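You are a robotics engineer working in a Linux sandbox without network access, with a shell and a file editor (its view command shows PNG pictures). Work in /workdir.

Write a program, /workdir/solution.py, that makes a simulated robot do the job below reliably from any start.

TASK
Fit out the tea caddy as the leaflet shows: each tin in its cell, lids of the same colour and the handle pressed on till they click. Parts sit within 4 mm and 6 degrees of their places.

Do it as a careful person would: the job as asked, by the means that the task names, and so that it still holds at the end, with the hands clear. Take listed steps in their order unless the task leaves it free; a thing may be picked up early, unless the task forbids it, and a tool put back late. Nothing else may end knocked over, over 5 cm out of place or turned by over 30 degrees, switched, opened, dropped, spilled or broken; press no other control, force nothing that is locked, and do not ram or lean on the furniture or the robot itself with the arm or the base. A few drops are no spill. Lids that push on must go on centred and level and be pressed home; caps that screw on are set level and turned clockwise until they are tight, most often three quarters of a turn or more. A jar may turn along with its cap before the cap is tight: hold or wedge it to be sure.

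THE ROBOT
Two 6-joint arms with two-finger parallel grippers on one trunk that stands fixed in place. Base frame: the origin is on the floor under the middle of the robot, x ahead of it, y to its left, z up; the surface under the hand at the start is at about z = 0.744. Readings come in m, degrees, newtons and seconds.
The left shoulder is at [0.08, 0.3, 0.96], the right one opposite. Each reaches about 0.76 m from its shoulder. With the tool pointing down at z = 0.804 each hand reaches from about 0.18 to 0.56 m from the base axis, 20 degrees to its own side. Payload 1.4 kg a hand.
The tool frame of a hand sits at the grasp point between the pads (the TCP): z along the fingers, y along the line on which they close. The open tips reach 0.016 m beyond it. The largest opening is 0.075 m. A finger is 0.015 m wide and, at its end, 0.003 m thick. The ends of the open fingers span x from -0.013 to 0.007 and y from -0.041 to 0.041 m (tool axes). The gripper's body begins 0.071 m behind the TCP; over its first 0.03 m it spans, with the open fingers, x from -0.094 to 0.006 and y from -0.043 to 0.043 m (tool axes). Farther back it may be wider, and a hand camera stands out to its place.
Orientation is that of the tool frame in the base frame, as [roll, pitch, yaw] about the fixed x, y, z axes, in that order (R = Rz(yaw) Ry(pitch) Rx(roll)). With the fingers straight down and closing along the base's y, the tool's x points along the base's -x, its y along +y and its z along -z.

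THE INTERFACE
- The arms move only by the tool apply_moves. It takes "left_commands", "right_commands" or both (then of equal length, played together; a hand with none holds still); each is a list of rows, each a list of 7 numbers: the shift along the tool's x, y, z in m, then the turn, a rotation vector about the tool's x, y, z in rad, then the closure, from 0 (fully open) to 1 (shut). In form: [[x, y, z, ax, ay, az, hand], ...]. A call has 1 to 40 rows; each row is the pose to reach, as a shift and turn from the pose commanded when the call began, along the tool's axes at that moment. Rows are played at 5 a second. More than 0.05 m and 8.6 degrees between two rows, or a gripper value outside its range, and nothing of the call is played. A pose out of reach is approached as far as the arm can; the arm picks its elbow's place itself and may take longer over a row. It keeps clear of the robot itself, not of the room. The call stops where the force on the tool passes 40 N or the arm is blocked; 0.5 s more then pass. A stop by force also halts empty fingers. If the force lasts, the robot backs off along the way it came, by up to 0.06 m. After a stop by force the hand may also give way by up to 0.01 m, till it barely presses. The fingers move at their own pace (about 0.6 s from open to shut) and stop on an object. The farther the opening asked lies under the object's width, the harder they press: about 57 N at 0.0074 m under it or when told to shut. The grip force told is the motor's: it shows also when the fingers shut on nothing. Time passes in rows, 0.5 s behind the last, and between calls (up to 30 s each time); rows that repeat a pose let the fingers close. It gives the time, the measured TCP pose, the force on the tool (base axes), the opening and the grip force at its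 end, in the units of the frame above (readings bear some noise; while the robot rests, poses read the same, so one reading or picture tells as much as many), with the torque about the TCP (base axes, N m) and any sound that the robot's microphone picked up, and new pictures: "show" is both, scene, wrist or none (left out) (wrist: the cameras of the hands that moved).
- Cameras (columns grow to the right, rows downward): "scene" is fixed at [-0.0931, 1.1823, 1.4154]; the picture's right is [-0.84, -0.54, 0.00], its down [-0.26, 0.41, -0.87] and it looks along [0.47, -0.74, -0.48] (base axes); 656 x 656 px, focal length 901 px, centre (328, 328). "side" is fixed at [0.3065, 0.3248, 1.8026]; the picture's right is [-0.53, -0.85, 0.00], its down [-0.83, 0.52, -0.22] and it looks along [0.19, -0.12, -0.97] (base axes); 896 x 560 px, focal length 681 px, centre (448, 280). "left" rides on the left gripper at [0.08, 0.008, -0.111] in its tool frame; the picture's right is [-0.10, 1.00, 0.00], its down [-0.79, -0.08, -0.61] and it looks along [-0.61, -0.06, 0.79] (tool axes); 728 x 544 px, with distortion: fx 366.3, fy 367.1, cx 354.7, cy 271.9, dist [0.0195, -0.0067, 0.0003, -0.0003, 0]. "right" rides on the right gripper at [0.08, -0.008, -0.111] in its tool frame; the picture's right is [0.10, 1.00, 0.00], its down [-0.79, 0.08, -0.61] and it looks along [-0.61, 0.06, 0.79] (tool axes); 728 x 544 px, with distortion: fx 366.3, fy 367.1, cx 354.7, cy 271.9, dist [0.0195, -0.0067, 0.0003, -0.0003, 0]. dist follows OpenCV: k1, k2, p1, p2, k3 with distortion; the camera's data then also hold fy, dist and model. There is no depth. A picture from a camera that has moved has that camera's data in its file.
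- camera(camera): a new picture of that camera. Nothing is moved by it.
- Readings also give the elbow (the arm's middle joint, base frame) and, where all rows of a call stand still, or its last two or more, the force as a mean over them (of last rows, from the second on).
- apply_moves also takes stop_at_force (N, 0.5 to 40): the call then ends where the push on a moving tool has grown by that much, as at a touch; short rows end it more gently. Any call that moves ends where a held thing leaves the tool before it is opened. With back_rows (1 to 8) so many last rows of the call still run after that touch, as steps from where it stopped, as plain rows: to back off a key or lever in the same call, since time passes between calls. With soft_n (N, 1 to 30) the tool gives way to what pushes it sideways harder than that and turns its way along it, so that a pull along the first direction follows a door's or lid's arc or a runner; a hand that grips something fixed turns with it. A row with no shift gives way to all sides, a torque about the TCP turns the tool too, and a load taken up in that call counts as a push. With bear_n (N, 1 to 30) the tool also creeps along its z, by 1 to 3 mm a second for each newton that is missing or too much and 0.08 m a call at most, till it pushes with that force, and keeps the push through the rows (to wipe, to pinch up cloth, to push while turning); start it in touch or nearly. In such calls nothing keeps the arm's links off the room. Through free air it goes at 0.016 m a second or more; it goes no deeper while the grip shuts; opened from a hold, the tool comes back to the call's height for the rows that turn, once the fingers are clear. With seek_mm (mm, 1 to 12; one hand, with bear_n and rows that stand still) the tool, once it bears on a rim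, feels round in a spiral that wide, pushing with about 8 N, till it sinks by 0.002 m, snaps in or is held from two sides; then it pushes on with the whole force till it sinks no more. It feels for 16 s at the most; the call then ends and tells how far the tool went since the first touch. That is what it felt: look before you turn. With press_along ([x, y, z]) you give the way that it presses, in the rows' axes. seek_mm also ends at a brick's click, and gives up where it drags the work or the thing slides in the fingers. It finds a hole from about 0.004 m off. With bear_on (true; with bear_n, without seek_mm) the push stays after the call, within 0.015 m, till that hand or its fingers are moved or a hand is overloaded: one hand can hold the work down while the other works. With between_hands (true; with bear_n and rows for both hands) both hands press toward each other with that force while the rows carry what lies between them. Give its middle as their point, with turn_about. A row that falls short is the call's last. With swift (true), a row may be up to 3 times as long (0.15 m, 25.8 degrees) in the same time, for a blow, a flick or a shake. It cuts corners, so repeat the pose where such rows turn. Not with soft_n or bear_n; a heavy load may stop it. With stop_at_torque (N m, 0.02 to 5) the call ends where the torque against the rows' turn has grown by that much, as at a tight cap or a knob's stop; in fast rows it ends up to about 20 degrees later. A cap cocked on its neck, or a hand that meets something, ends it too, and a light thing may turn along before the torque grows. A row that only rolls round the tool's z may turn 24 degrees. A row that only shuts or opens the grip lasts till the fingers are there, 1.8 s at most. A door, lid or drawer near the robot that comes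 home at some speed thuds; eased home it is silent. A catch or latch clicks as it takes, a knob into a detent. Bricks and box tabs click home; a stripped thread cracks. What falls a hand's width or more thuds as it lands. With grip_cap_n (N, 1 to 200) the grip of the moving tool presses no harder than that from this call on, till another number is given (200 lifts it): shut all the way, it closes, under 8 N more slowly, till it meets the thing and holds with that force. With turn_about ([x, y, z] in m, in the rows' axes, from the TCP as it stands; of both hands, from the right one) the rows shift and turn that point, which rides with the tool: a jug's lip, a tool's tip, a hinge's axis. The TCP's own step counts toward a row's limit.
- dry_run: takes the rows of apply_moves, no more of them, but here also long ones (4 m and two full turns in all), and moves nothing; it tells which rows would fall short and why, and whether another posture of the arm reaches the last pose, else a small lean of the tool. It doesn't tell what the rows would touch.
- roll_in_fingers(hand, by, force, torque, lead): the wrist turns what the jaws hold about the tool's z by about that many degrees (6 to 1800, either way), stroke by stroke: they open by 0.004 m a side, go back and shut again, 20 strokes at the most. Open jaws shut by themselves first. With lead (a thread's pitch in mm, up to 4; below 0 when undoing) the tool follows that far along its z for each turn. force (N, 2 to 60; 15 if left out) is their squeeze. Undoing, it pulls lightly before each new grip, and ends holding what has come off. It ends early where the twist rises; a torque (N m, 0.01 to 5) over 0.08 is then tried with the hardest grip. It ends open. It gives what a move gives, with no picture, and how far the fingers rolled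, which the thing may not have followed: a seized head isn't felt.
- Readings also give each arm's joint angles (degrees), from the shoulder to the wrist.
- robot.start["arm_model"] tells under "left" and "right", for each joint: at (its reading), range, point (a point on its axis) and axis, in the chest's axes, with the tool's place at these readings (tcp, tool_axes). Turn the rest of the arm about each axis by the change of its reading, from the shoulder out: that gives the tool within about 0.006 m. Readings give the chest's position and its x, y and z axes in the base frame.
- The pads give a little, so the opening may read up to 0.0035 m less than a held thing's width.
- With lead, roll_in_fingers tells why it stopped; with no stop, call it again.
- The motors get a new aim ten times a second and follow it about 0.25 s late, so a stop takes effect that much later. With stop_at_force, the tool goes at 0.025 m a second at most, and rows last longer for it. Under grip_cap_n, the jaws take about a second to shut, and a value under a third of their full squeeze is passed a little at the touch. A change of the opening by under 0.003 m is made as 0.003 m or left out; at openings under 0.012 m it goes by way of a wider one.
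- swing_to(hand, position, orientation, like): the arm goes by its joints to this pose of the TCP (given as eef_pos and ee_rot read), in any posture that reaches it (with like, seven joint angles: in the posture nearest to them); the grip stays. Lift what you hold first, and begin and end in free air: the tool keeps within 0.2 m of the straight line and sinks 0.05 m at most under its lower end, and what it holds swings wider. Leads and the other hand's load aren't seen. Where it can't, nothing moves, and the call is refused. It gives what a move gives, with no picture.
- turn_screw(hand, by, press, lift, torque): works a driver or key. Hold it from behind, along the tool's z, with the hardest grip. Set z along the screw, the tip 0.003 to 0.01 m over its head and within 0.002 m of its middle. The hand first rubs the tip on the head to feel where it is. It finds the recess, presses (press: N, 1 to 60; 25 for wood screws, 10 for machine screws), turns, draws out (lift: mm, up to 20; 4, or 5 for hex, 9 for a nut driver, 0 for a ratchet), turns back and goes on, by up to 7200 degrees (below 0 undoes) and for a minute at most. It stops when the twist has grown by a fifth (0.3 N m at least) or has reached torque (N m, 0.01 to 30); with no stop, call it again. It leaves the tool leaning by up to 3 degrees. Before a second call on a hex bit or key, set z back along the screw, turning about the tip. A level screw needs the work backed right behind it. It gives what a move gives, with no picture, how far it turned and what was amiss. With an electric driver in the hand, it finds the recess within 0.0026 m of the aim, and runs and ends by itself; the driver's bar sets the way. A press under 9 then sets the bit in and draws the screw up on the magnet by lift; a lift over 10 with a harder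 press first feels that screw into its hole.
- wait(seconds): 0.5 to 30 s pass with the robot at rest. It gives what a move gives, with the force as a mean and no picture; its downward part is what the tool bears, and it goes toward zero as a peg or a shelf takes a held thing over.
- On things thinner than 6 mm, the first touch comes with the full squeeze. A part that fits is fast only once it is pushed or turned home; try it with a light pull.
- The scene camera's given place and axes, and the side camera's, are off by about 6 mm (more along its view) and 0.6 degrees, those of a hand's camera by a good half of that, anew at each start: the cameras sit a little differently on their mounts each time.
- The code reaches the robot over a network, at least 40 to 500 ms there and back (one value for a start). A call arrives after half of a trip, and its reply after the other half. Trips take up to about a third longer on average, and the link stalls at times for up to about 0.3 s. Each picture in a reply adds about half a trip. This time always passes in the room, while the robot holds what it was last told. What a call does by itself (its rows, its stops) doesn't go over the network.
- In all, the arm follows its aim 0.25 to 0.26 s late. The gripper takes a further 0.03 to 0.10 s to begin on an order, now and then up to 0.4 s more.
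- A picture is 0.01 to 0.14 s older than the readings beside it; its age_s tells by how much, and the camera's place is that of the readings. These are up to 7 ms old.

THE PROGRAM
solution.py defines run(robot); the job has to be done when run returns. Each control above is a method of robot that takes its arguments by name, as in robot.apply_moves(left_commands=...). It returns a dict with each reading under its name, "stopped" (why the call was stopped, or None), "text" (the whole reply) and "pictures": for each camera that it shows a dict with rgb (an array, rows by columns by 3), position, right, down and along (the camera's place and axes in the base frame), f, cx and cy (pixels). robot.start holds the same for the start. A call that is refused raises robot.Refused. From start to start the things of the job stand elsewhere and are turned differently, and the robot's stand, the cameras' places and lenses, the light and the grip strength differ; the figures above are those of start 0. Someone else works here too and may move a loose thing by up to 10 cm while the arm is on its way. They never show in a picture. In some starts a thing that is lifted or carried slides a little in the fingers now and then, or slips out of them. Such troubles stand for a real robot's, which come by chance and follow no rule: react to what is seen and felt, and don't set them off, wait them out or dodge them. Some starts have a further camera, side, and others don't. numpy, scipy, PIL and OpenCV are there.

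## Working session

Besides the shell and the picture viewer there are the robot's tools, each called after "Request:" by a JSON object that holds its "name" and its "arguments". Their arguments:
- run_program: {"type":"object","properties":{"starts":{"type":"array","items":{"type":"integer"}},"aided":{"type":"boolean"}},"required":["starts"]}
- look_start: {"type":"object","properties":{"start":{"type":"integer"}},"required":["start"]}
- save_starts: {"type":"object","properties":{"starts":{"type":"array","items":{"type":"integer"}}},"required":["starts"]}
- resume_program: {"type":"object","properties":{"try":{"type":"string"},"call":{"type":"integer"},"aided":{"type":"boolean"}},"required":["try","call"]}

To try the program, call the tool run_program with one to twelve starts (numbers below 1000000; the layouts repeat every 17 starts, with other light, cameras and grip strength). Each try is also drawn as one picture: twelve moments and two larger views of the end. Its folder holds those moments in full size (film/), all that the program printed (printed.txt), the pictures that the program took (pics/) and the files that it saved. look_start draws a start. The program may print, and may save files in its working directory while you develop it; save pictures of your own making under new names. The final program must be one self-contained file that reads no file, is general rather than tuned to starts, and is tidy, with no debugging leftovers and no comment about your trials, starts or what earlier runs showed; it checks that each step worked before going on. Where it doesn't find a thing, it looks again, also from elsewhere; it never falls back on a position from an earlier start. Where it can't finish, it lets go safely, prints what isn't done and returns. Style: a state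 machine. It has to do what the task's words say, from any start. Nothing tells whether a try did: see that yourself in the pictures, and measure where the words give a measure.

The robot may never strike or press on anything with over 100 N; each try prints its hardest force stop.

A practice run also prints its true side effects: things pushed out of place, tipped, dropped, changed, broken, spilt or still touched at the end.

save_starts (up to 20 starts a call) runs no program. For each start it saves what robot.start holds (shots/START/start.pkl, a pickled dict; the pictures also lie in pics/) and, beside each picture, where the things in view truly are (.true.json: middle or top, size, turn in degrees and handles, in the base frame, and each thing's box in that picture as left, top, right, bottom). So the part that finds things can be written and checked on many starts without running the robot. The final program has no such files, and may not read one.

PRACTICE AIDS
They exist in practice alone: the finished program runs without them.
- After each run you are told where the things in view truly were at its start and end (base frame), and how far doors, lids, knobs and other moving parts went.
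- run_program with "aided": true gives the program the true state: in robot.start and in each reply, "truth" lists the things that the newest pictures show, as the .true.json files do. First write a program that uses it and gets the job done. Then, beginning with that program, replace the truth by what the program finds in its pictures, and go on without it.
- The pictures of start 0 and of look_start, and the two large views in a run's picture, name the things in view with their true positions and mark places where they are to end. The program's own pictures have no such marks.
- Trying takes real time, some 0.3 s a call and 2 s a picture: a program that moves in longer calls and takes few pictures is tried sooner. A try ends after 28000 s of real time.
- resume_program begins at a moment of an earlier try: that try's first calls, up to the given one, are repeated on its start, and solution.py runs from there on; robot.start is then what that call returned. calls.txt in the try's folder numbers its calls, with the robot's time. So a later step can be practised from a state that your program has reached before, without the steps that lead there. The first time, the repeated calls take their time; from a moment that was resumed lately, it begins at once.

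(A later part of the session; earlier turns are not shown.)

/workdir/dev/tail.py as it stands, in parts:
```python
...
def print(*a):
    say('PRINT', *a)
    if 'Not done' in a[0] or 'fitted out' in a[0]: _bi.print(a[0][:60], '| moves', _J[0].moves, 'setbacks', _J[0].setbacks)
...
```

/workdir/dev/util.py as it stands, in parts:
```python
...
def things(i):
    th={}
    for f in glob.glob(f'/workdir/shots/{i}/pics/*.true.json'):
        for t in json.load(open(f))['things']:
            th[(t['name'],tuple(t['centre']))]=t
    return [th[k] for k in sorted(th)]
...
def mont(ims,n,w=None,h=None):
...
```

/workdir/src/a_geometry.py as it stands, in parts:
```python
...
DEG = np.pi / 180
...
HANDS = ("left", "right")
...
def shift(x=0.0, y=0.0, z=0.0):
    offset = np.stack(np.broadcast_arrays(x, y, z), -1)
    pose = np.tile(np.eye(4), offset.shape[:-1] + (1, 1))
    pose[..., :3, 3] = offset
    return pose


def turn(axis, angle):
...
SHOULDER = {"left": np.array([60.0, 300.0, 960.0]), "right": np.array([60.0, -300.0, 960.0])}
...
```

View /workdir/v/a.png

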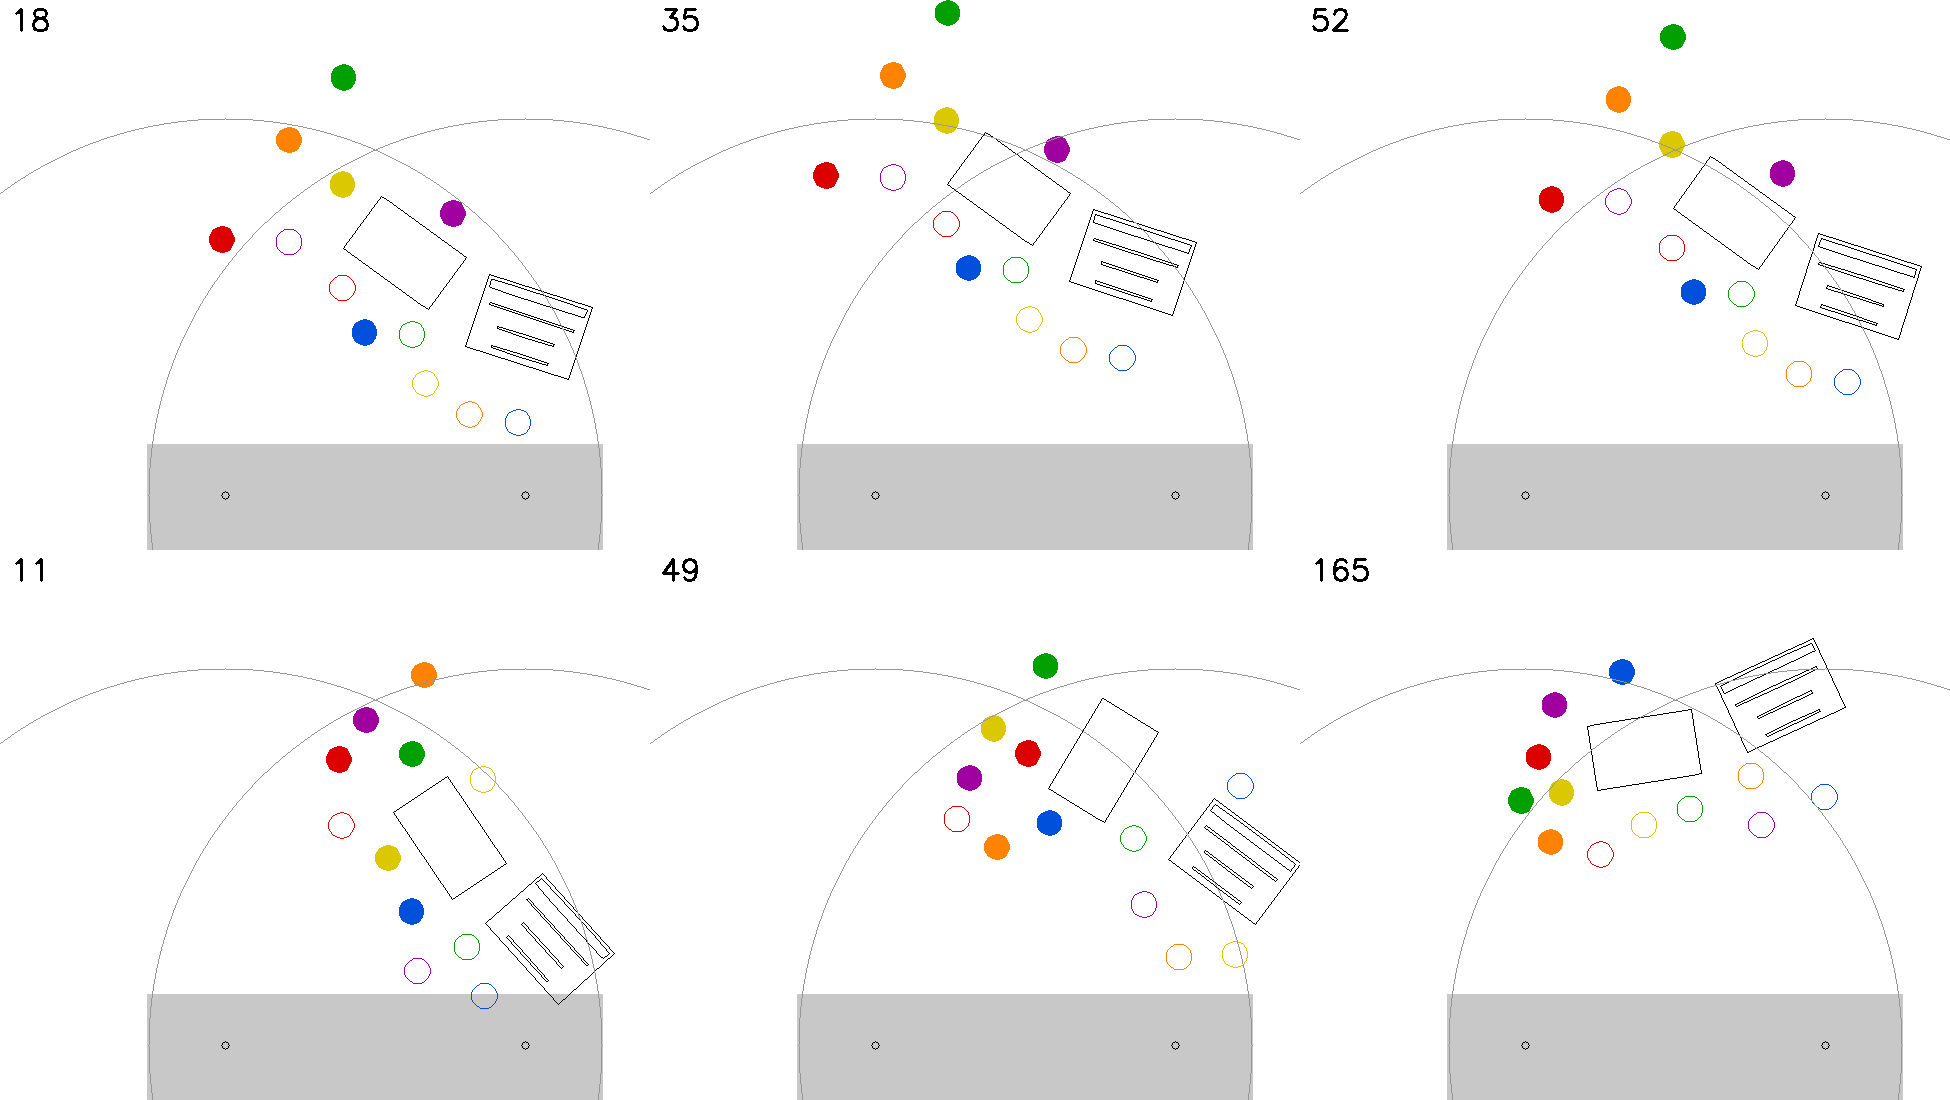

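```bash
cd /workdir; sed -n '/^class Shape/,$p' src/b_shapes.py; grep -n "MOVE green tin" -A12 runs/043_start160/log.txt | cut -c1-120 | head -16
```

```text
class Shape:
    """Convex solids and what shows of them: lines, rings (radius, z), flanks (radius, z0, z1), spots of paint.

    A brow is a ring that shows only from the side.
    """

    def __init__(self, solids, lines=(), rings=(), brows=(), flanks=(), paint=None):
        self.solids = [np.array(solid, float) for solid in solids]
        self.lines, self.rings, self.brows, self.flanks, self.paint = lines, rings, brows, flanks, paint or {}
        corners = np.vstack(self.solids)
        self.low, self.high = corners.min(0), corners.max(0)
        self.middle = (self.low + self.high) / 2
        self.radius = norm(corners - self.middle, axis=1).max()

    @staticmethod
    def sample(lines):
        samples = [np.zeros((0, 6))]
        for start, end in np.array(lines, float).reshape(-1, 2, 3):
            count = max(1, int(norm(end - start) / EDGE_SPACING))
            share = (np.arange(count)[:, None] + 0.5) / count
            samples.append(np.c_[start + share * (end - start), np.tile(unit(end - start), (count, 1))])
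        return np.vstack(samples)

    @staticmethod
    def sample_ring(radius, z):
        angle = np.arange(0, 360, 9) * DEG
        cos, sin, zero = np.cos(angle), np.sin(angle), 0 * angle
        return np.c_[radius * cos, radius * sin, z + zero, -sin, cos, zero]

    @cached_property
    def fixed_edges(self):
        return np.vstack([self.sample(self.lines), *(self.sample_ring(*ring) for ring in self.rings)])

    @cached_property
    def spots(self):
        return np.vstack([*self.paint.values()])

    def edges(self, eye):
        """Points and directions of the edges as seen from the eye."""
        lines = []
        for (radius, bottom, top), side in product(self.flanks, SIDES):
            if norm(eye[:2]) > radius:
                angle = np.arctan2(eye[1], eye[0]) + side * np.arccos(radius / norm(eye[:2]))
                lines.append([(radius * np.cos(angle), radius * np.sin(angle), z) for z in (bottom, top)])
        brows = [self.sample_ring(radius, z) for radius, z in self.brows if eye[2] - z < 0.4 * norm(eye[:2])]
        return np.vstack([self.fixed_edges, *brows, self.sample(lines)])

    @cached_property
    def faces(self):
        planes = [np.unique(ConvexHull(solid).equations.round(5), axis=0) for solid in self.solids]
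        return np.vstack(planes), np.cumsum([0] + [len(p) for p in planes[:-1]])

    def distance(self, points):
        planes, starts = self.faces
        return np.maximum.reduceat(points @ planes[:, :3].T + planes[:, 3], starts, axis=-1).min(-1)

    def hides(self, points, eye, margin):
        planes, starts = self.faces
        outside = points @ planes[:, :3].T + planes[:, 3] - margin
        rate = (eye - points) @ planes[:, :3].T + 1e-9
        crossing = -outside / rate
        enter = np.maximum.reduceat(np.where(rate < 0, crossing, 0), starts, axis=1)
        leave = np.minimum.reduceat(np.where(rate > 0, crossing, 1), starts, axis=1)
        return (np.maximum(enter, 0) < np.minimum(leave, 1)).any(1)


def box(x, y, z):
    """Corners of a box; a single number stands for a span to both sides of zero."""
    return grid(*[(-span, span) if np.isscalar(span) else span for span in (x, y, z)])


def wires(corners):
    corners = np.unique(corners, axis=0)
    return [(a, b) for k, a in enumerate(corners) for b in corners[:k] if (a != b).sum() == 1]


def drum(*rings):
    angles = np.arange(0, 360, 20) * DEG
    return np.array([(radius * np.cos(a), radius * np.sin(a), z) for radius, z in rings for a in angles])


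RIM, FLOOR, PITCH = 44.0, 6.0, 59.2
RACK_TOP, RACK_FLOOR = 17.8, 5.0
DIVIDER_HEIGHT, TIN_HEIGHT, LID_HEIGHT, GRIP_HEIGHT = 38.0, 71.1, 14.0, 101.2


def caddy_shape():
    length, width, inner_length, inner_width, groove, depth = 105.0, 64.5, 86.4, 56.9, 3.15, 3.5
    solids = [box(length, width, (0, FLOOR))]
    lines = wires(box(length, width, (0, RIM))) + wires(box(inner_length, inner_width, (FLOOR, FLOOR)))
    for side in SIDES:
        solids += [box(length, (side * inner_width, side * width), (0, RIM)),
                   box((side * inner_length, side * length), width, (0, RIM))]
        lines += wires(box((side * 96.0, side * 101.4), 8.8, (RIM, RIM)))
        along = [-inner_length, *(x * PITCH / 2 + dx * groove for x, dx in product(SIDES, SIDES)), inner_length]
        across = [-inner_width, -groove, groove, inner_width]
        for stops, inward in (([(x, side * inner_width, RIM) for x in along], (0, side * depth, 0)),
                              ([(side * inner_length, y, RIM) for y in across], (side * depth, 0, 0))):
            stops = np.array(stops)
            lines += [*stops.reshape(-1, 2, 3), *(stops[1:-1] + inward).reshape(-1, 2, 3)]
            lines += [(stop, (*stop[:2], FLOOR)) for stop in stops[1:-1]]
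    return Shape(solids, lines, paint={"wood": grid(range(-96, 97, 32), range(-60, 61, 30), [RIM])})


def rack_shape():
    plate = box(108.1, (-95.9, 56.2), (0, RACK_TOP))
    paint = {"wood": grid(range(-54, 55, 18), (-80, -40, 0), [RACK_FLOOR + DIVIDER_HEIGHT]),
             "dark": np.vstack([grid((-100, -80, 80, 100), range(-88, -20, 20), [RACK_TOP]),
                                grid(range(-60, 61, 30), [-90], [RACK_TOP])])}
    return Shape([plate], wires(plate) + wires(box(102, (31.3, 49.2), (RACK_TOP, RACK_TOP))), paint=paint)


def divider_shape(length, notches, web):
    """A board with notches at the given places; the web is the span of height that they leave."""
    stops = [-length, *(x + side * 3.1 for x, side in product(notches, SIDES)), length]
    spans = [web if k % 2 else (0, DIVIDER_HEIGHT) for k in range(len(stops) - 1)]
    lower, upper = ([(x, span[k]) for *ends, span in zip(stops, stops[1:], spans) for x in ends] for k in (0, 1))
    outline = [corner for corner in lower + upper[::-1] if (lower + upper).count(corner) == 1]
    lines = [((x0, y, z0), (x1, y, z1))
             for (x0, z0), (x1, z1) in zip(outline, outline[1:] + outline[:1]) for y in (-2.5, 2.5)]
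    return Shape([box(ends, 2.5, span) for *ends, span in zip(stops, stops[1:], spans)],
                 lines + [((x, -2.5, z), (x, 2.5, z)) for x, z in outline],
                 paint={"wood": grid(np.linspace(4 - length, length - 4, 6), (-2.5, 2.5), (4, 19, 34))})


def handle_shape():
    legs = [box((side * 96.7, side * 100.7), 8, (0, GRIP_HEIGHT + 2)) for side in SIDES]
    bar, grip = (box(x, y, (GRIP_HEIGHT - z, GRIP_HEIGHT + z)) for x, y, z in ((100.7, 8, 2), (49.3, 8.9, 6.4)))
    return Shape([*legs, bar, grip], [line for solid in (*legs, bar, grip) for line in wires(solid)],
                 paint={"brown": np.vstack([grid(range(-44, 45, 11), (-8.9, 8.9), [GRIP_HEIGHT]),
                                            grid(range(-44, 45, 11), [0], [GRIP_HEIGHT + 6.4])])})


def tin_shape(colour):
    body = drum((25.2, 0), (25.2, 60.5), (23.6, 61.6))
    neck = drum((23.6, 61.6), (23.6, 68), (22, TIN_HEIGHT))
    return Shape([body, neck], rings=[(25.2, 1), (25.2, 40.3), (25.2, 58.6), (23.6, 61.6), (21.75, TIN_HEIGHT)],
                 flanks=[(25.2, 1, 58)], paint={colour: drum((25.2, 6), (25.2, 20), (25.2, 34))})


def lid_shape(colour):
    return Shape([drum((25.7, 0), (25.7, 12.7), (24.3, LID_HEIGHT))], rings=[(25.5, 0), (25.6, 12.7)],
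                 brows=[(24.4, LID_HEIGHT)], flanks=[(25.7, 0, 11), (25.7, 0, 12)],
                 paint={colour: drum((22, LID_HEIGHT), (12, LID_HEIGHT), (25.7, 7))})


def gripper_shape(opening):
    """A finger's corners are given as x, the distance behind the pad's face, and z."""
    tip, knee, hip = (7.05, 2.85, 15.9), (7.15, 7.6, -11.15), (7.5, 25.1, -53.9)
    heel, ankle, root = (-3.85, 0, 15.9), (-16.65, 0, 2.1), (-50.05, 2.25, -35)
    waist = [knee, (7, 0, -11), (-28, 1, -11), (-28, 7, -11)]
    pieces = [[tip, (7, 0, 15.9), heel, (-3.85, 2.8, 15.9), ankle, *waist],
              [*waist, root, hip, (7, 2, -54), (-68, 3, -54), (-68, 25, -54)]]
    outline = np.array([(tip, knee), (knee, hip), ((7.05, 0, 15.9), heel), (heel, ankle), (ankle, root)])
    solids = [box((-96, 6), 43, (-84, -66)), drum((29, -84), (29, -195)) - (44, 0, 0)]
    lines = []
    for side in SIDES:
        solids += [(np.array(piece) + (0, opening / 2, 0)) * (1, side, 1)
                   for piece in (*pieces, box((-96, 7.4), (2, 25), (-68, -54)))]
        lines += list((outline + (0, opening / 2, 0)) * (1, side, 1))
    return Shape(solids + [box((-96, 7.4), opening / 2 + 3, (-70, -62))], lines)


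ARM_SPHERES = ((1, (0, 0, 130), 50), (2, (0, 0, 0), 55), (2, (55, 0, 45), 50), (2, (120, 0, 55), 42),
               (2, (185, 0, 60), 42), (3, (0, 0, 0), 48), (3, (74, 0, 0), 42), (3, (74, 0, 68), 40),
               (6, (-44, 0, -110), 40), (6, (30, 0, -122), 22), (6, (88, 0, -120), 25))
HAND_SPHERES = ((6, (0, 0, -5), 42), *((6, (x, y, -60), 42) for x in (-20, -70) for y in (-30, 30)))


def spheres(hand, joints, table):
    """Centres and radii of spheres that are given by link, place and radius."""
    poses = links(hand, joints)
    return (np.concatenate([carry(poses[link], [place]) for link, place, _ in table], -2),
            np.array([radius for *_, radius in table]))


# ---------------------------------------------------------------- the parts, as the leaflet shows them

CELLS = dict(zip(("green", "red", "yellow", "blue", "orange", "purple"),
                 grid((PITCH / 2, -PITCH / 2), (-PITCH, 0, PITCH))[:, ::-1]))
DIVIDERS = ("long divider", "first short divider", "second short divider")
TINS = tuple(colour + " tin" for colour in CELLS)
LIDS = tuple(colour + " lid" for colour in CELLS)
RACKED = dict(zip((*DIVIDERS, "handle"), (0, -40, -80, 40)))
SHAPES = {"caddy": caddy_shape(), "rack": rack_shape(),
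          **{colour + " lid": lid_shape(colour) for colour in CELLS},
          **{colour + " tin": tin_shape(colour) for colour in CELLS},
          DIVIDERS[0]: divider_shape(89.0, (-PITCH / 2, PITCH / 2), (0, 18.2)),
          **{name: divider_shape(59.4, (0,), (19.9, DIVIDER_HEIGHT)) for name in DIVIDERS[1:]},
          "handle": handle_shape()}
LYING = {**dict.fromkeys(TINS, [shift(z=25.2) @ turn("y", 90 * DEG) @ shift(z=-20)]),
         "handle": [shift(z=8.9 + under) @ turn("x", angle * DEG) @ shift(z=-GRIP_HEIGHT)
                    for under, angle in ((0, 90), (0, 102), (RACK_TOP, 85))]}
LABEL = grid(range(-12, 13, 3), [-66], range(13, 32, 3))
166:[182 436] == MOVE green tin left -> caddy cost 0.8 tilt 26 from [424. 391.] to [565. 100.]
167-[182 436] REACH
168-[186 448]   look l ca grT 7 
169-[186 448] GRIP
170-[188 453]   settle 2 2 [-0.2  1.2  0.6  0.  -0.   0.2]
171-[189 456]   go [ 1.6 -1.7  0.5  0.1 -0.2 -0.3] 
172-[190 458]   settle 1 1.50 [-1.4 -0.5 -0.4  0.1  0.2 -0.1]
173-[191 460]   fingers 46 49.10 22.40
174-[191 460] LIFT
175-[192 462]   go [ 3.1 -0.2  2.4 -0.  -0.5  0. ] 
176-[192 462] CARRY
177-[194 468]   look l ca grT 7 [-3.9 -4.  49.8] lean [ 0.6 -0.1]
178-[194 468] ENTER
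```

```bash
cd /workdir; cat src/f_arms.py; cat dev/zv.py
```

```text
# ---------------------------------------------------------------- moving the arms

FRICTION, FRICTION_PER_LEVER = np.array([[0.41, 0.1, 0.5, 0.72, 0.95, 0.76], [0, 1.35, 0.8, 2.5, 0, 0]]) * DEG
STIFFNESS = np.array([80, 80, 80, 10, 10, 10]) * 1000.0
WIDE_OPEN = 75.0
ROW_SHIFT, ROW_TURN, ROWS = 42.0, 7.5 * DEG, 40
LEAST_TURN, OVERRUN = 0.02 * DEG, np.array([2.5, 2.5, 0, 2.5, 2.5, 2.5]) * DEG
LEAST_STEP, RUN_UP = np.array([[0.08, 0.3, 0.6, 0.3, 0.3, 0.3], [0.7, 2, -1, 1, 1.2, 1.2]]) * DEG
ERROR_WEIGHTS = np.array([1, 1, 1, 30, 30, 60])
CORRECTING = np.array([PLANE, SWING, PLANE, ALL, PLANE, ALL])
NO_EFFORT = np.zeros((2, 3))
BRACED_WRIST = np.array([1, 1, 0, -0.6, -0.6, -0.6])


class Setback(Exception):
    """A step didn't go as planned."""


class OutOfReach(Setback):
    pass


def between(*postures):
    """A dense path through the postures."""
    legs = [np.linspace(a, b, 2 + int(np.abs(b - a).max() / (1.5 * DEG)))[1:] for a, b in zip(postures, postures[1:])]
    return np.vstack([postures[0], *legs])


def row_lengths(hand, path):
    """Each step's length, as a share of the longest row."""
    tools = forward(hand, path)
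    steps = to_vector(inv(tools[:-1]) @ tools[1:])
    return np.max([norm(steps[:, :3], axis=1) / ROW_SHIFT, norm(steps[:, 3:], axis=1) / ROW_TURN,
                   np.abs(np.diff(path, axis=0)).max(1) / (1.5 * ROW_TURN)], 0) + 1e-9


def paced(hand, path, speed):
    """Rows along a dense path that start and end gently."""
    along = np.r_[0, np.cumsum(row_lengths(hand, path))] / speed
    count = int(along[-1]) + 3
    pace = np.minimum(np.minimum(np.arange(1, count + 1), np.arange(count, 0, -1)), 3)
    return np.array([np.interp(np.cumsum(pace) / pace.sum() * along[-1], along, angles) for angles in path.T]).T


def ramp(hand, start, end):
    """As few rows as lead from one command to another."""
    return np.linspace(start, end, 2 + int(row_lengths(hand, np.array([start, end]))[0]))[1:]


class Arms:
    """Drives the soft joints, leading each by as much as its friction and its work hold it back."""

    def __init__(self, robot):
        self.robot, self.reply = robot, robot.start
        self.world = World(self.read_stance())
        self.command = {hand: self.joints(hand) for hand in HANDS}
        self.closure = dict.fromkeys(HANDS, 0.0)
        self.bias = {hand: np.zeros(6) for hand in HANDS}
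        self.extra_friction = {hand: np.zeros(6) for hand in HANDS}
        self.clicks = 0

    def read_stance(self):
        return {hand: (read_joints(self.reply, hand), round(self.reply[hand + "_width"] * 1000, 1)) for hand in HANDS}

    def joints(self, hand):
        return self.world.stance[hand][0]

    def opening(self, hand):
        return self.world.stance[hand][1]

    def note(self, reply):
        self.reply = reply
        self.clicks += reply["text"].count("snap") + reply["text"].count("click")
        self.world.take_stance(self.read_stance())

    def play(self, commands, hold=0, **options):
        """Sends rows of commanded joint angles and holds the last."""
        count = max(map(len, commands.values())) + hold
        for first in range(0, count, ROWS):
            rows, ends = {}, {}
            for hand, path in commands.items():
                part = np.array(path)[np.minimum(np.arange(first, min(first + ROWS, count)), len(path) - 1)]
                part = np.clip(part, LOWEST - OVERRUN, HIGHEST + OVERRUN)
                steps = to_vector(inv(forward(hand, self.command[hand])) @ forward(hand, part))
                closures = np.full(len(steps), self.closure[hand])
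                rows[hand + "_commands"] = np.c_[steps[:, :3] / 1000, steps[:, 3:], closures].tolist()
                ends[hand] = part[-1]
            self.note(self.robot.apply_moves(**rows, **options))
            self.command.update(ends)
            stop = self.reply["stopped"]
            if stop or "out of reach" in self.reply["text"]:
                for hand in commands:
                    self.regain(hand)
                raise Setback(stop) if stop else OutOfReach("the arm fell short")

    def regain(self, hand):
        """Commands the pose that the hand has got to, so that the next rows count from a known one."""
        self.command[hand], like = self.joints(hand), list(self.reply[hand + "_joint angles"])
        like[3] = max(like[3], 30)
        with suppress(self.robot.Refused):
            self.note(self.robot.swing_to(hand=hand, position=list(self.reply[hand + "_eef_pos"]),
                                          orientation=list(self.reply[hand + "_ee_rot"]), like=like))

    def pictures(self, hands, show):
        at_ease = {hand: self.led(hand, self.joints(hand), 0) for hand in hands}
        self.play({hand: ramp(hand, self.command[hand], at_ease[hand]) for hand in hands}, show=show)
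        taken = self.reply["pictures"]
        return [Picture(name, taken[name]) for name in (*hands, *FIXED_CAMERAS) if name in taken]

    def strain(self, hand, joints, effort):
        """How far the joints give under an effort: a point of the tool and the force that it exerts."""
        return torques(hand, joints + self.world.joint_error(hand, joints), *effort) / STIFFNESS

    def led(self, hand, joints, side, effort=NO_EFFORT):
        """The command that brings each joint to its angle, turning to the given side."""
        friction = FRICTION + self.extra_friction[hand] + FRICTION_PER_LEVER * np.abs(World.levers(hand, joints))
        return joints + self.bias[hand] + side * friction + self.strain(hand, joints, effort)

    def follow(self, paths, speed=1.0, learning=0.0, effort=NO_EFFORT):
        """Moves along dense paths of joint readings; in free air, the lag that is left tunes the lead."""
        commands, sides, slacks = {}, {}, dict(self.world.slack)
        for hand, path in paths.items():
            side = [np.zeros(6)]
            for step in np.diff(path, axis=0):
                side.append(np.clip(side[-1] + step / LEAST_TURN, -1, 1))
                slacks[hand] = np.clip(slacks[hand] - step, -BACKLASH, BACKLASH)
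            led = self.led(hand, path, np.array([side[1], *side[1:]]), effort)
            commands[hand] = np.vstack([ramp(hand, self.command[hand], led[0]), paced(hand, led, speed)])
            sides[hand] = np.trunc(side[-1])
        self.play(commands, hold=1)
        for hand, path in paths.items():
            turned_back = np.ptp(path, axis=0) > np.abs(path[-1] - path[0]) + BACKLASH
            self.world.slack[hand] = np.where(turned_back, slacks[hand], self.world.slack[hand])
            lag = learning / 2 * np.clip(path[-1] - self.joints(hand), -0.6 * DEG, 0.6 * DEG)
            self.bias[hand] = np.clip(self.bias[hand] + lag * np.abs(sides[hand]), -DEG, DEG)
            self.extra_friction[hand] = np.clip(self.extra_friction[hand] + lag * sides[hand], -0.7 * DEG, 0.7 * DEG)

    def slopes(self, hand):
        """How each joint's turn moves the load, or else the tool: outward, sideways, up, and about those axes."""
        joints = self.joints(hand)
        place = self.world.pose((self.world.riders(hand) + [hand])[0])[:3, 3]
        frame = inv(shift(*place) @ turn("z", joints[0])) @ self.world.pose(hand)
        return ERROR_WEIGHTS[:, None] * adjoint(frame) @ jacobian(hand, joints)

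    def shared_out(self, hand, steps, moving):
        """The steps of the moving joints alone that do most nearly the same."""
        slopes = self.slopes(hand)
        extra = steps * ~moving @ (np.linalg.pinv(slopes * moving) @ slopes).T
        return (steps + extra / max(1, np.abs(extra).max() / (2 * DEG))) * moving

    def joints_for(self, hand, tools):
        joints = self.world.joints_for(hand, tools)
        if leeway(joints).min() < min(-2.5 * DEG, leeway(self.joints(hand)) - DEG):
            raise OutOfReach("a joint is at its limit")
        return joints

    def go(self, hand, tool, speed=0.3, **options):
        """Goes straight to a pose. A joint whose step would be lost in its friction stands still."""
        start, joints = self.world.pose(hand), self.joints(hand)
        motion = to_vector(inv(start) @ tool)
        shares = np.linspace(0, 1, 2 + int(norm(motion[:3]) / 6))[:, None]
        path = self.joints_for(hand, start @ to_pose(shares * motion))
        steps = self.shared_out(hand, path - path[0], np.abs(path - path[0]).max(0) > LEAST_STEP)
        self.follow({hand: joints + steps + shares * self.lost_motion(hand, steps[-1] - steps[-2])}, speed, **options)

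    def lost_motion(self, hand, step):
        """How far the readings turn, on such a step, before the joints follow."""
        return (step != 0) * self.world.slack[hand] + np.sign(step) * BACKLASH

    def rise(self, hand, height):
        try:
            self.go(hand, shift(z=height) @ self.world.pose(hand), 0.25, learning=0.5 * (height > 15))
        except OutOfReach:
            self.dip(hand, -height)

    def dip(self, hand, depth):
        """Lowers the hand with the shoulder alone, which adds no error of the other joints."""
        joints = self.joints(hand)
        self.follow({hand: between(joints, joints - LIFT * depth / self.slopes(hand)[2, 1])}, 0.1)

    def settle(self, hand, tool, tolerance, above=0.0):
        """Gets to a pose in free air, or to where a dip leads to it, and tells whether that took a move.

        The joints that are off back away and come in again, always from the same side, so that they lag alike.
        """
        for attempt in range(9):
            joints, slopes = self.joints(hand), self.slopes(hand)
            step = self.joints_for(hand, tool) - joints + LIFT * above / slopes[2, 1]
            error = slopes @ step
            error -= slopes[:, 1] / slopes[2, 1] * np.clip(error[2], -above / 3, above / 3)
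            moving = CORRECTING[np.abs(error) > tolerance * (1 + attempt / 8)].any(0)
            if not moving.any():
                break
            goal = joints + self.shared_out(hand, step, moving) + self.lost_motion(hand, moving * RUN_UP)
            self.follow({hand: between(joints, goal - moving * RUN_UP, goal)}, 0.2, 1 / min(1.4 + attempt, 3.5))
        return attempt > 0

    def push(self, hand, point, *forces, drive=1):
        """Exerts one force after the other with a point of the tool; the drive is the share of friction made up for."""
        rows, joints = [self.command[hand]], self.joints(hand)
        for force in forces:
            side = drive * np.clip(self.strain(hand, joints, (point, force)) / (0.5 * DEG), -1, 1)
            rows += list(ramp(hand, rows[-1], self.led(hand, joints, side, (point, force))))
        self.play({hand: rows[1:]}, hold=2)

    def relax(self, hand):
        self.push(hand, *NO_EFFORT)

    def set_opening(self, hand, opening):
        """Takes effect with the hand's next rows."""
        self.closure[hand] = float(np.clip(1 - opening / WIDE_OPEN, 0, 1))

    def work_fingers(self, hand, opening):
        self.set_opening(hand, opening)
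        self.play({hand: [self.command[hand]]}, hold=3)
"""zv.py run:call:cam[:name[:flag]] ... zoomed overlay about a thing (default: the held one); flag n = no overlay, 0 = before study"""
import sys; sys.path.insert(0,'/workdir/dev')
from rv import *
ims=[];N=len(sys.argv)-1;W,Hh=(640,430) if N<5 else (480,330)
for a in sys.argv[1:]:
    run,n,c,nm,o=(a.split(':')+['',''])[:5];run=full(run);n=next(e['n'] for e in log(run)[int(n):] if 'world' in e);w,L=rebuild(log(run)[n]['world'])
    name=next(k for k in SHAPES if k in w.bodies and (''.join(x[:2] for x in k.split())==nm if nm else w.bodies[k].parent in HANDS))
    hand=w.bodies[name].parent;p=picture(run,n,{'h':hand,'o':OTHER.get(hand),**CAM}[c]);m=w.match(p,name)
    print(a,n,'%.2f/%.2f/%.0f'%(m.score,m.share,m.surprise),end='; ')
    if not o: L.study(p)
    s=SHAPES[name];u=p.project(carry(w.relation(p.camera,name)[0],box(*zip(s.low,s.high)))).clip(0,p.size);mid=(u.max(0)+u.min(0))/2;half=max(np.ptp(u[:,0])*.62,np.ptp(u[:,1])*.62*W/Hh,70)
    z=3;im=overlay(w,p,['x'] if o=='n' else None,z)
    im=cv2.resize(cv2.getRectSubPix(im,(int(2*half*z),int(2*half*z*Hh/W)),tuple(mid*z)),(W,Hh),interpolation=cv2.INTER_AREA)
    if p.hand: im=im[::-1,::-1].copy()
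    cv2.putText(im,a,(5,20),0,.5,(0,0,255),1);ims.append(im)
cv2.imwrite('/workdir/v/a.png',mont(ims,min(N,2 if N<5 else 3),W,Hh))
```

```bash
cd /workdir/dev; export OMP_NUM_THREADS=1; grep -n "MOVE .* lid" -A14 ../runs/043_start160/log.txt | grep "look" | head -4 | cut -c1-100; python zv.py 43_160:186:l:grti:n 43_160:194:l:grti:n; grep -h -A14 '"green tea tin"' ../shots/49/pics/000_scene.true.json | tr -d ' \n' | head -c 500
```

```text
9-[12 36]   look r ca ra orL 6 
18-[19 51]   look r ra orL 5 [-2.3  0.5 26.3] lean [ 0.9 -0.1]
370-[355 828]   look l ca ra grL 7 
379-[362 844]   look l ca ra grL grT 11 [-0.  -0.2 28.6] lean [-0.2  0.1]
43_160:186:l:grti:n 186 0.78/1.00/2; 43_160:194:l:grti:n 194 0.84/0.95/1; {"time_s":0.0,"things":[{"name":"teacaddy","centre":[0.629,-0.157,0.759],"size":[0.21,0.129,0.044],"yaw":149.0,"tilt":0,"foot_top_z":[0.737,0.781],"box":[204,338,387,438]},{"name":"longdivider","centre":[0.443,-0.432,0.761],"size":[0.178,0.005,0.038],"yaw":-127.0,"tilt":0,"foot_top_z":[0.742,0.78],"box":[387,288,446,332]},{"name":"shortdivider","centre":[0.379,-0.385,0.761],"size":[0.119,0.005,0.038],"yaw":-127.0,"tilt":0,"foot_top_z":[0.742,0.78],"box":[440,302,479,338]},{"name":"shortdivider",
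```

View /workdir/v/a.png

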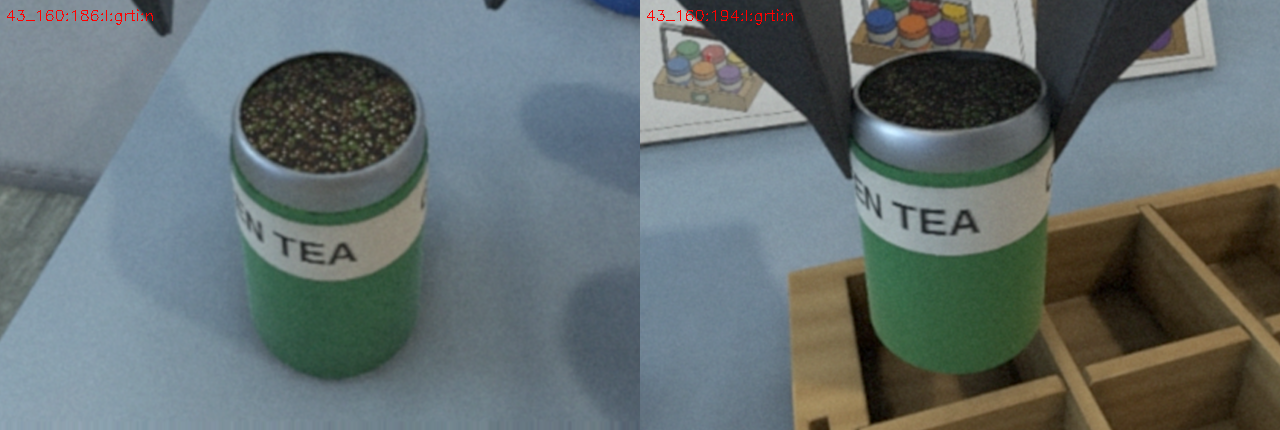

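Request:
{"name": "save_starts", "arguments": {"starts": [202,219,236,253,270,287,304,321,338,355,205,222,239,256,273,290,307,324,341,358]}}

```text
shots/202: start.pkl, pics/000_scene.true.json, pics/000_right.true.json, pics/000_left.true.json, pics/000_side.true.json
shots/219: start.pkl, pics/000_scene.true.json, pics/000_right.true.json, pics/000_left.true.json, pics/000_side.true.json
shots/236: start.pkl, pics/000_scene.true.json, pics/000_right.true.json, pics/000_left.true.json, pics/000_side.true.json
shots/253: start.pkl, pics/000_scene.true.json, pics/000_right.true.json, pics/000_left.true.json, pics/000_side.true.json
shots/270: start.pkl, pics/000_scene.true.json, pics/000_right.true.json, pics/000_left.true.json, pics/000_side.true.json
shots/287: start.pkl, pics/000_scene.true.json, pics/000_right.true.json, pics/000_left.true.json, pics/000_side.true.json
shots/304: start.pkl, pics/000_scene.true.json, pics/000_right.true.json, pics/000_left.true.json, pics/000_side.true.json
shots/321: start.pkl, pics/000_scene.true.json, pics/000_right.true.json, pics/000_left.true.json, pics/000_side.true.json
shots/338: start.pkl, pics/000_scene.true.json, pics/000_right.true.json, pics/000_left.true.json, pics/000_side.true.json
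shots/355: start.pkl, pics/000_scene.true.json, pics/000_right.true.json, pics/000_left.true.json, pics/000_side.true.json
shots/205: start.pkl, pics/000_scene.true.json, pics/000_right.true.json, pics/000_left.true.json, pics/000_side.true.json
shots/222: start.pkl, pics/000_scene.true.json, pics/000_right.true.json, pics/000_left.true.json, pics/000_side.true.json
shots/239: start.pkl, pics/000_scene.true.json, pics/000_right.true.json, pics/000_left.true.json, pics/000_side.true.json
shots/256: start.pkl, pics/000_scene.true.json, pics/000_right.true.json, pics/000_left.true.json, pics/000_side.true.json
shots/273: start.pkl, pics/000_scene.true.json, pics/000_right.true.json, pics/000_left.true.json, pics/000_side.true.json
shots/290: start.pkl, pics/000_scene.true.json, pics/000_right.true.json, pics/000_left.true.json, pics/000_side.true.json
shots/307: start.pkl, pics/000_scene.true.json, pics/000_right.true.json, pics/000_left.true.json, pics/000_side.true.json
shots/324: start.pkl, pics/000_scene.true.json, pics/000_right.true.json, pics/000_left.true.json, pics/000_side.true.json
shots/341: start.pkl, pics/000_scene.true.json, pics/000_right.true.json, pics/000_left.true.json, pics/000_side.true.json
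shots/358: start.pkl, pics/000_scene.true.json, pics/000_right.true.json, pics/000_left.true.json, pics/000_side.true.json
```

Request:
{"name": "save_starts", "arguments": {"starts": [215,232,249,266,283,300,317,334,351,368,216,233,250,267,284,301,318,335,352,100]}}

```text
shots/215: start.pkl, pics/000_scene.true.json, pics/000_right.true.json, pics/000_left.true.json, pics/000_side.true.json
shots/232: start.pkl, pics/000_scene.true.json, pics/000_right.true.json, pics/000_left.true.json, pics/000_side.true.json
shots/249: start.pkl, pics/000_scene.true.json, pics/000_right.true.json, pics/000_left.true.json, pics/000_side.true.json
shots/266: start.pkl, pics/000_scene.true.json, pics/000_right.true.json, pics/000_left.true.json, pics/000_side.true.json
shots/283: start.pkl, pics/000_scene.true.json, pics/000_right.true.json, pics/000_left.true.json, pics/000_side.true.json
shots/300: start.pkl, pics/000_scene.true.json, pics/000_right.true.json, pics/000_left.true.json, pics/000_side.true.json
shots/317: start.pkl, pics/000_scene.true.json, pics/000_right.true.json, pics/000_left.true.json, pics/000_side.true.json
shots/334: start.pkl, pics/000_scene.true.json, pics/000_right.true.json, pics/000_left.true.json, pics/000_side.true.json
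shots/351: start.pkl, pics/000_scene.true.json, pics/000_right.true.json, pics/000_left.true.json, pics/000_side.true.json
shots/368: start.pkl, pics/000_scene.true.json, pics/000_right.true.json, pics/000_left.true.json, pics/000_side.true.json
shots/216: start.pkl, pics/000_scene.true.json, pics/000_right.true.json, pics/000_left.true.json, pics/000_side.true.json
shots/233: start.pkl, pics/000_scene.true.json, pics/000_right.true.json, pics/000_left.true.json, pics/000_side.true.json
shots/250: start.pkl, pics/000_scene.true.json, pics/000_right.true.json, pics/000_left.true.json, pics/000_side.true.json
shots/267: start.pkl, pics/000_scene.true.json, pics/000_right.true.json, pics/000_left.true.json, pics/000_side.true.json
shots/284: start.pkl, pics/000_scene.true.json, pics/000_right.true.json, pics/000_left.true.json, pics/000_side.true.json
shots/301: start.pkl, pics/000_scene.true.json, pics/000_right.true.json, pics/000_left.true.json, pics/000_side.true.json
shots/318: start.pkl, pics/000_scene.true.json, pics/000_right.true.json, pics/000_left.true.json, pics/000_side.true.json
shots/335: start.pkl, pics/000_scene.true.json, pics/000_right.true.json, pics/000_left.true.json, pics/000_side.true.json
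shots/352: start.pkl, pics/000_scene.true.json, pics/000_right.true.json, pics/000_left.true.json, pics/000_side.true.json
shots/100: start.pkl, pics/000_scene.true.json, pics/000_right.true.json, pics/000_left.true.json, pics/000_side.true.json
```

```bash
cd /workdir/dev; export OMP_NUM_THREADS=1; cat > far.py <<'E'
from lib import *
import os,collections
V=collections.defaultdict(list)
for i in sorted(map(int,os.listdir('/workdir/shots')),key=lambda i:(i%17,i)):
    if i%17 not in (1,11,12,15): continue
    th=util.things(i);d=lambda t:min(norm(np.array(t['centre'][:2])*1e3-SHOULDER[h][:2]) for h in HANDS)
    tins=sorted([d(t) for t in th if t['name'].endswith('tea tin')])[::-1];lids=sorted([d(t) for t in th if 'lid' in t['name']])[::-1]
    c=next(t for t in th if t['name']=='tea caddy')
    V[i%17,round(c['centre'][0],2),round(c['yaw'])].append((i,round(tins[0]),round(lids[-1]),len(lids)))
for k,v in V.items(): print(k,v[0][1:],[x[0] for x in v])
E
python far.py
```

```text
(1, 0.53, -81) (740, 341, 6) [1, 341]
(1, 0.54, -126) (868, 146, 6) [18]
(1, 0.67, -126) (975, 293, 6) [35, 239, 256]
(1, 0.62, -126) (963, 230, 6) [52, 86, 222, 273, 307, 324, 358]
(1, 0.47, -81) (716, 277, 6) [69, 205, 290]
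(11, 0.47, -146) (767, 127, 5) [11, 45, 62, 283, 300, 317, 334]
(11, 0.54, -101) (698, 276, 6) [28, 79, 96, 215, 232, 249, 266, 351, 368]
(12, 0.54, -81) (642, 276, 6) [12, 46, 80, 233, 250, 267, 284, 301, 318, 335]
(12, 0.44, -81) (548, 188, 6) [29, 63, 216, 352]
(12, 0.65, -81) (771, 410, 6) [165]
(15, 0.5, -166) (568, 246, 6) [15, 32, 66, 83, 219, 270, 287, 321, 338, 355]
(15, 0.63, 149) (801, 176, 6) [49, 100, 202, 236, 253, 304]
```

```bash
cd /workdir/dev; export OMP_NUM_THREADS=1; cat > t.py <<'E'
from lib import *
def P(i,n):
    t=next(t for t in things(i) if t['name']==n);return shift(*np.array(t['centre'])*1e3)@turn('z',t['yaw']*DEG)
T=P(11,'tea caddy')@inv(P(28,'tea caddy'))
for t in things(28): print(t['name'],(T@P(28,t['name']))[:3,3])
ims=[cv2.imread('/workdir/shots/%d/pics/000_scene.png'%i) for i in (11,283,49)]
cv2.imwrite('/workdir/v/a.png',mont(ims,3,560,560))
E
python t.py
```

```text
blue tea tin [326.92 -72.22 769.  ]
blue tin lid [ 157.92 -218.59  741.  ]
green tea tin [642.29 -73.63 769.  ]
green tin lid [ 256.21 -183.94  741.  ]
long divider [ 285.91 -364.96  758.  ]
orange tea tin [800.68 -97.67 769.  ]
orange tin lid [   3.07 -323.95  741.  ]
purple tea tin [710.17  18.29 769.  ]
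purple tin lid [208.13 -84.95 741.  ]
red tea tin [630.98  72.03 769.  ]
red tin lid [498.75  67.08 741.  ]
short divider [ 232.17 -305.56  758.  ]
short divider [ 232.17 -305.56  758.  ]
tea caddy [ 474. -150.  756.]
yellow tea tin [434.4  -25.55 769.  ]
yellow tin lid [ 590.67 -215.76  741.  ]
```

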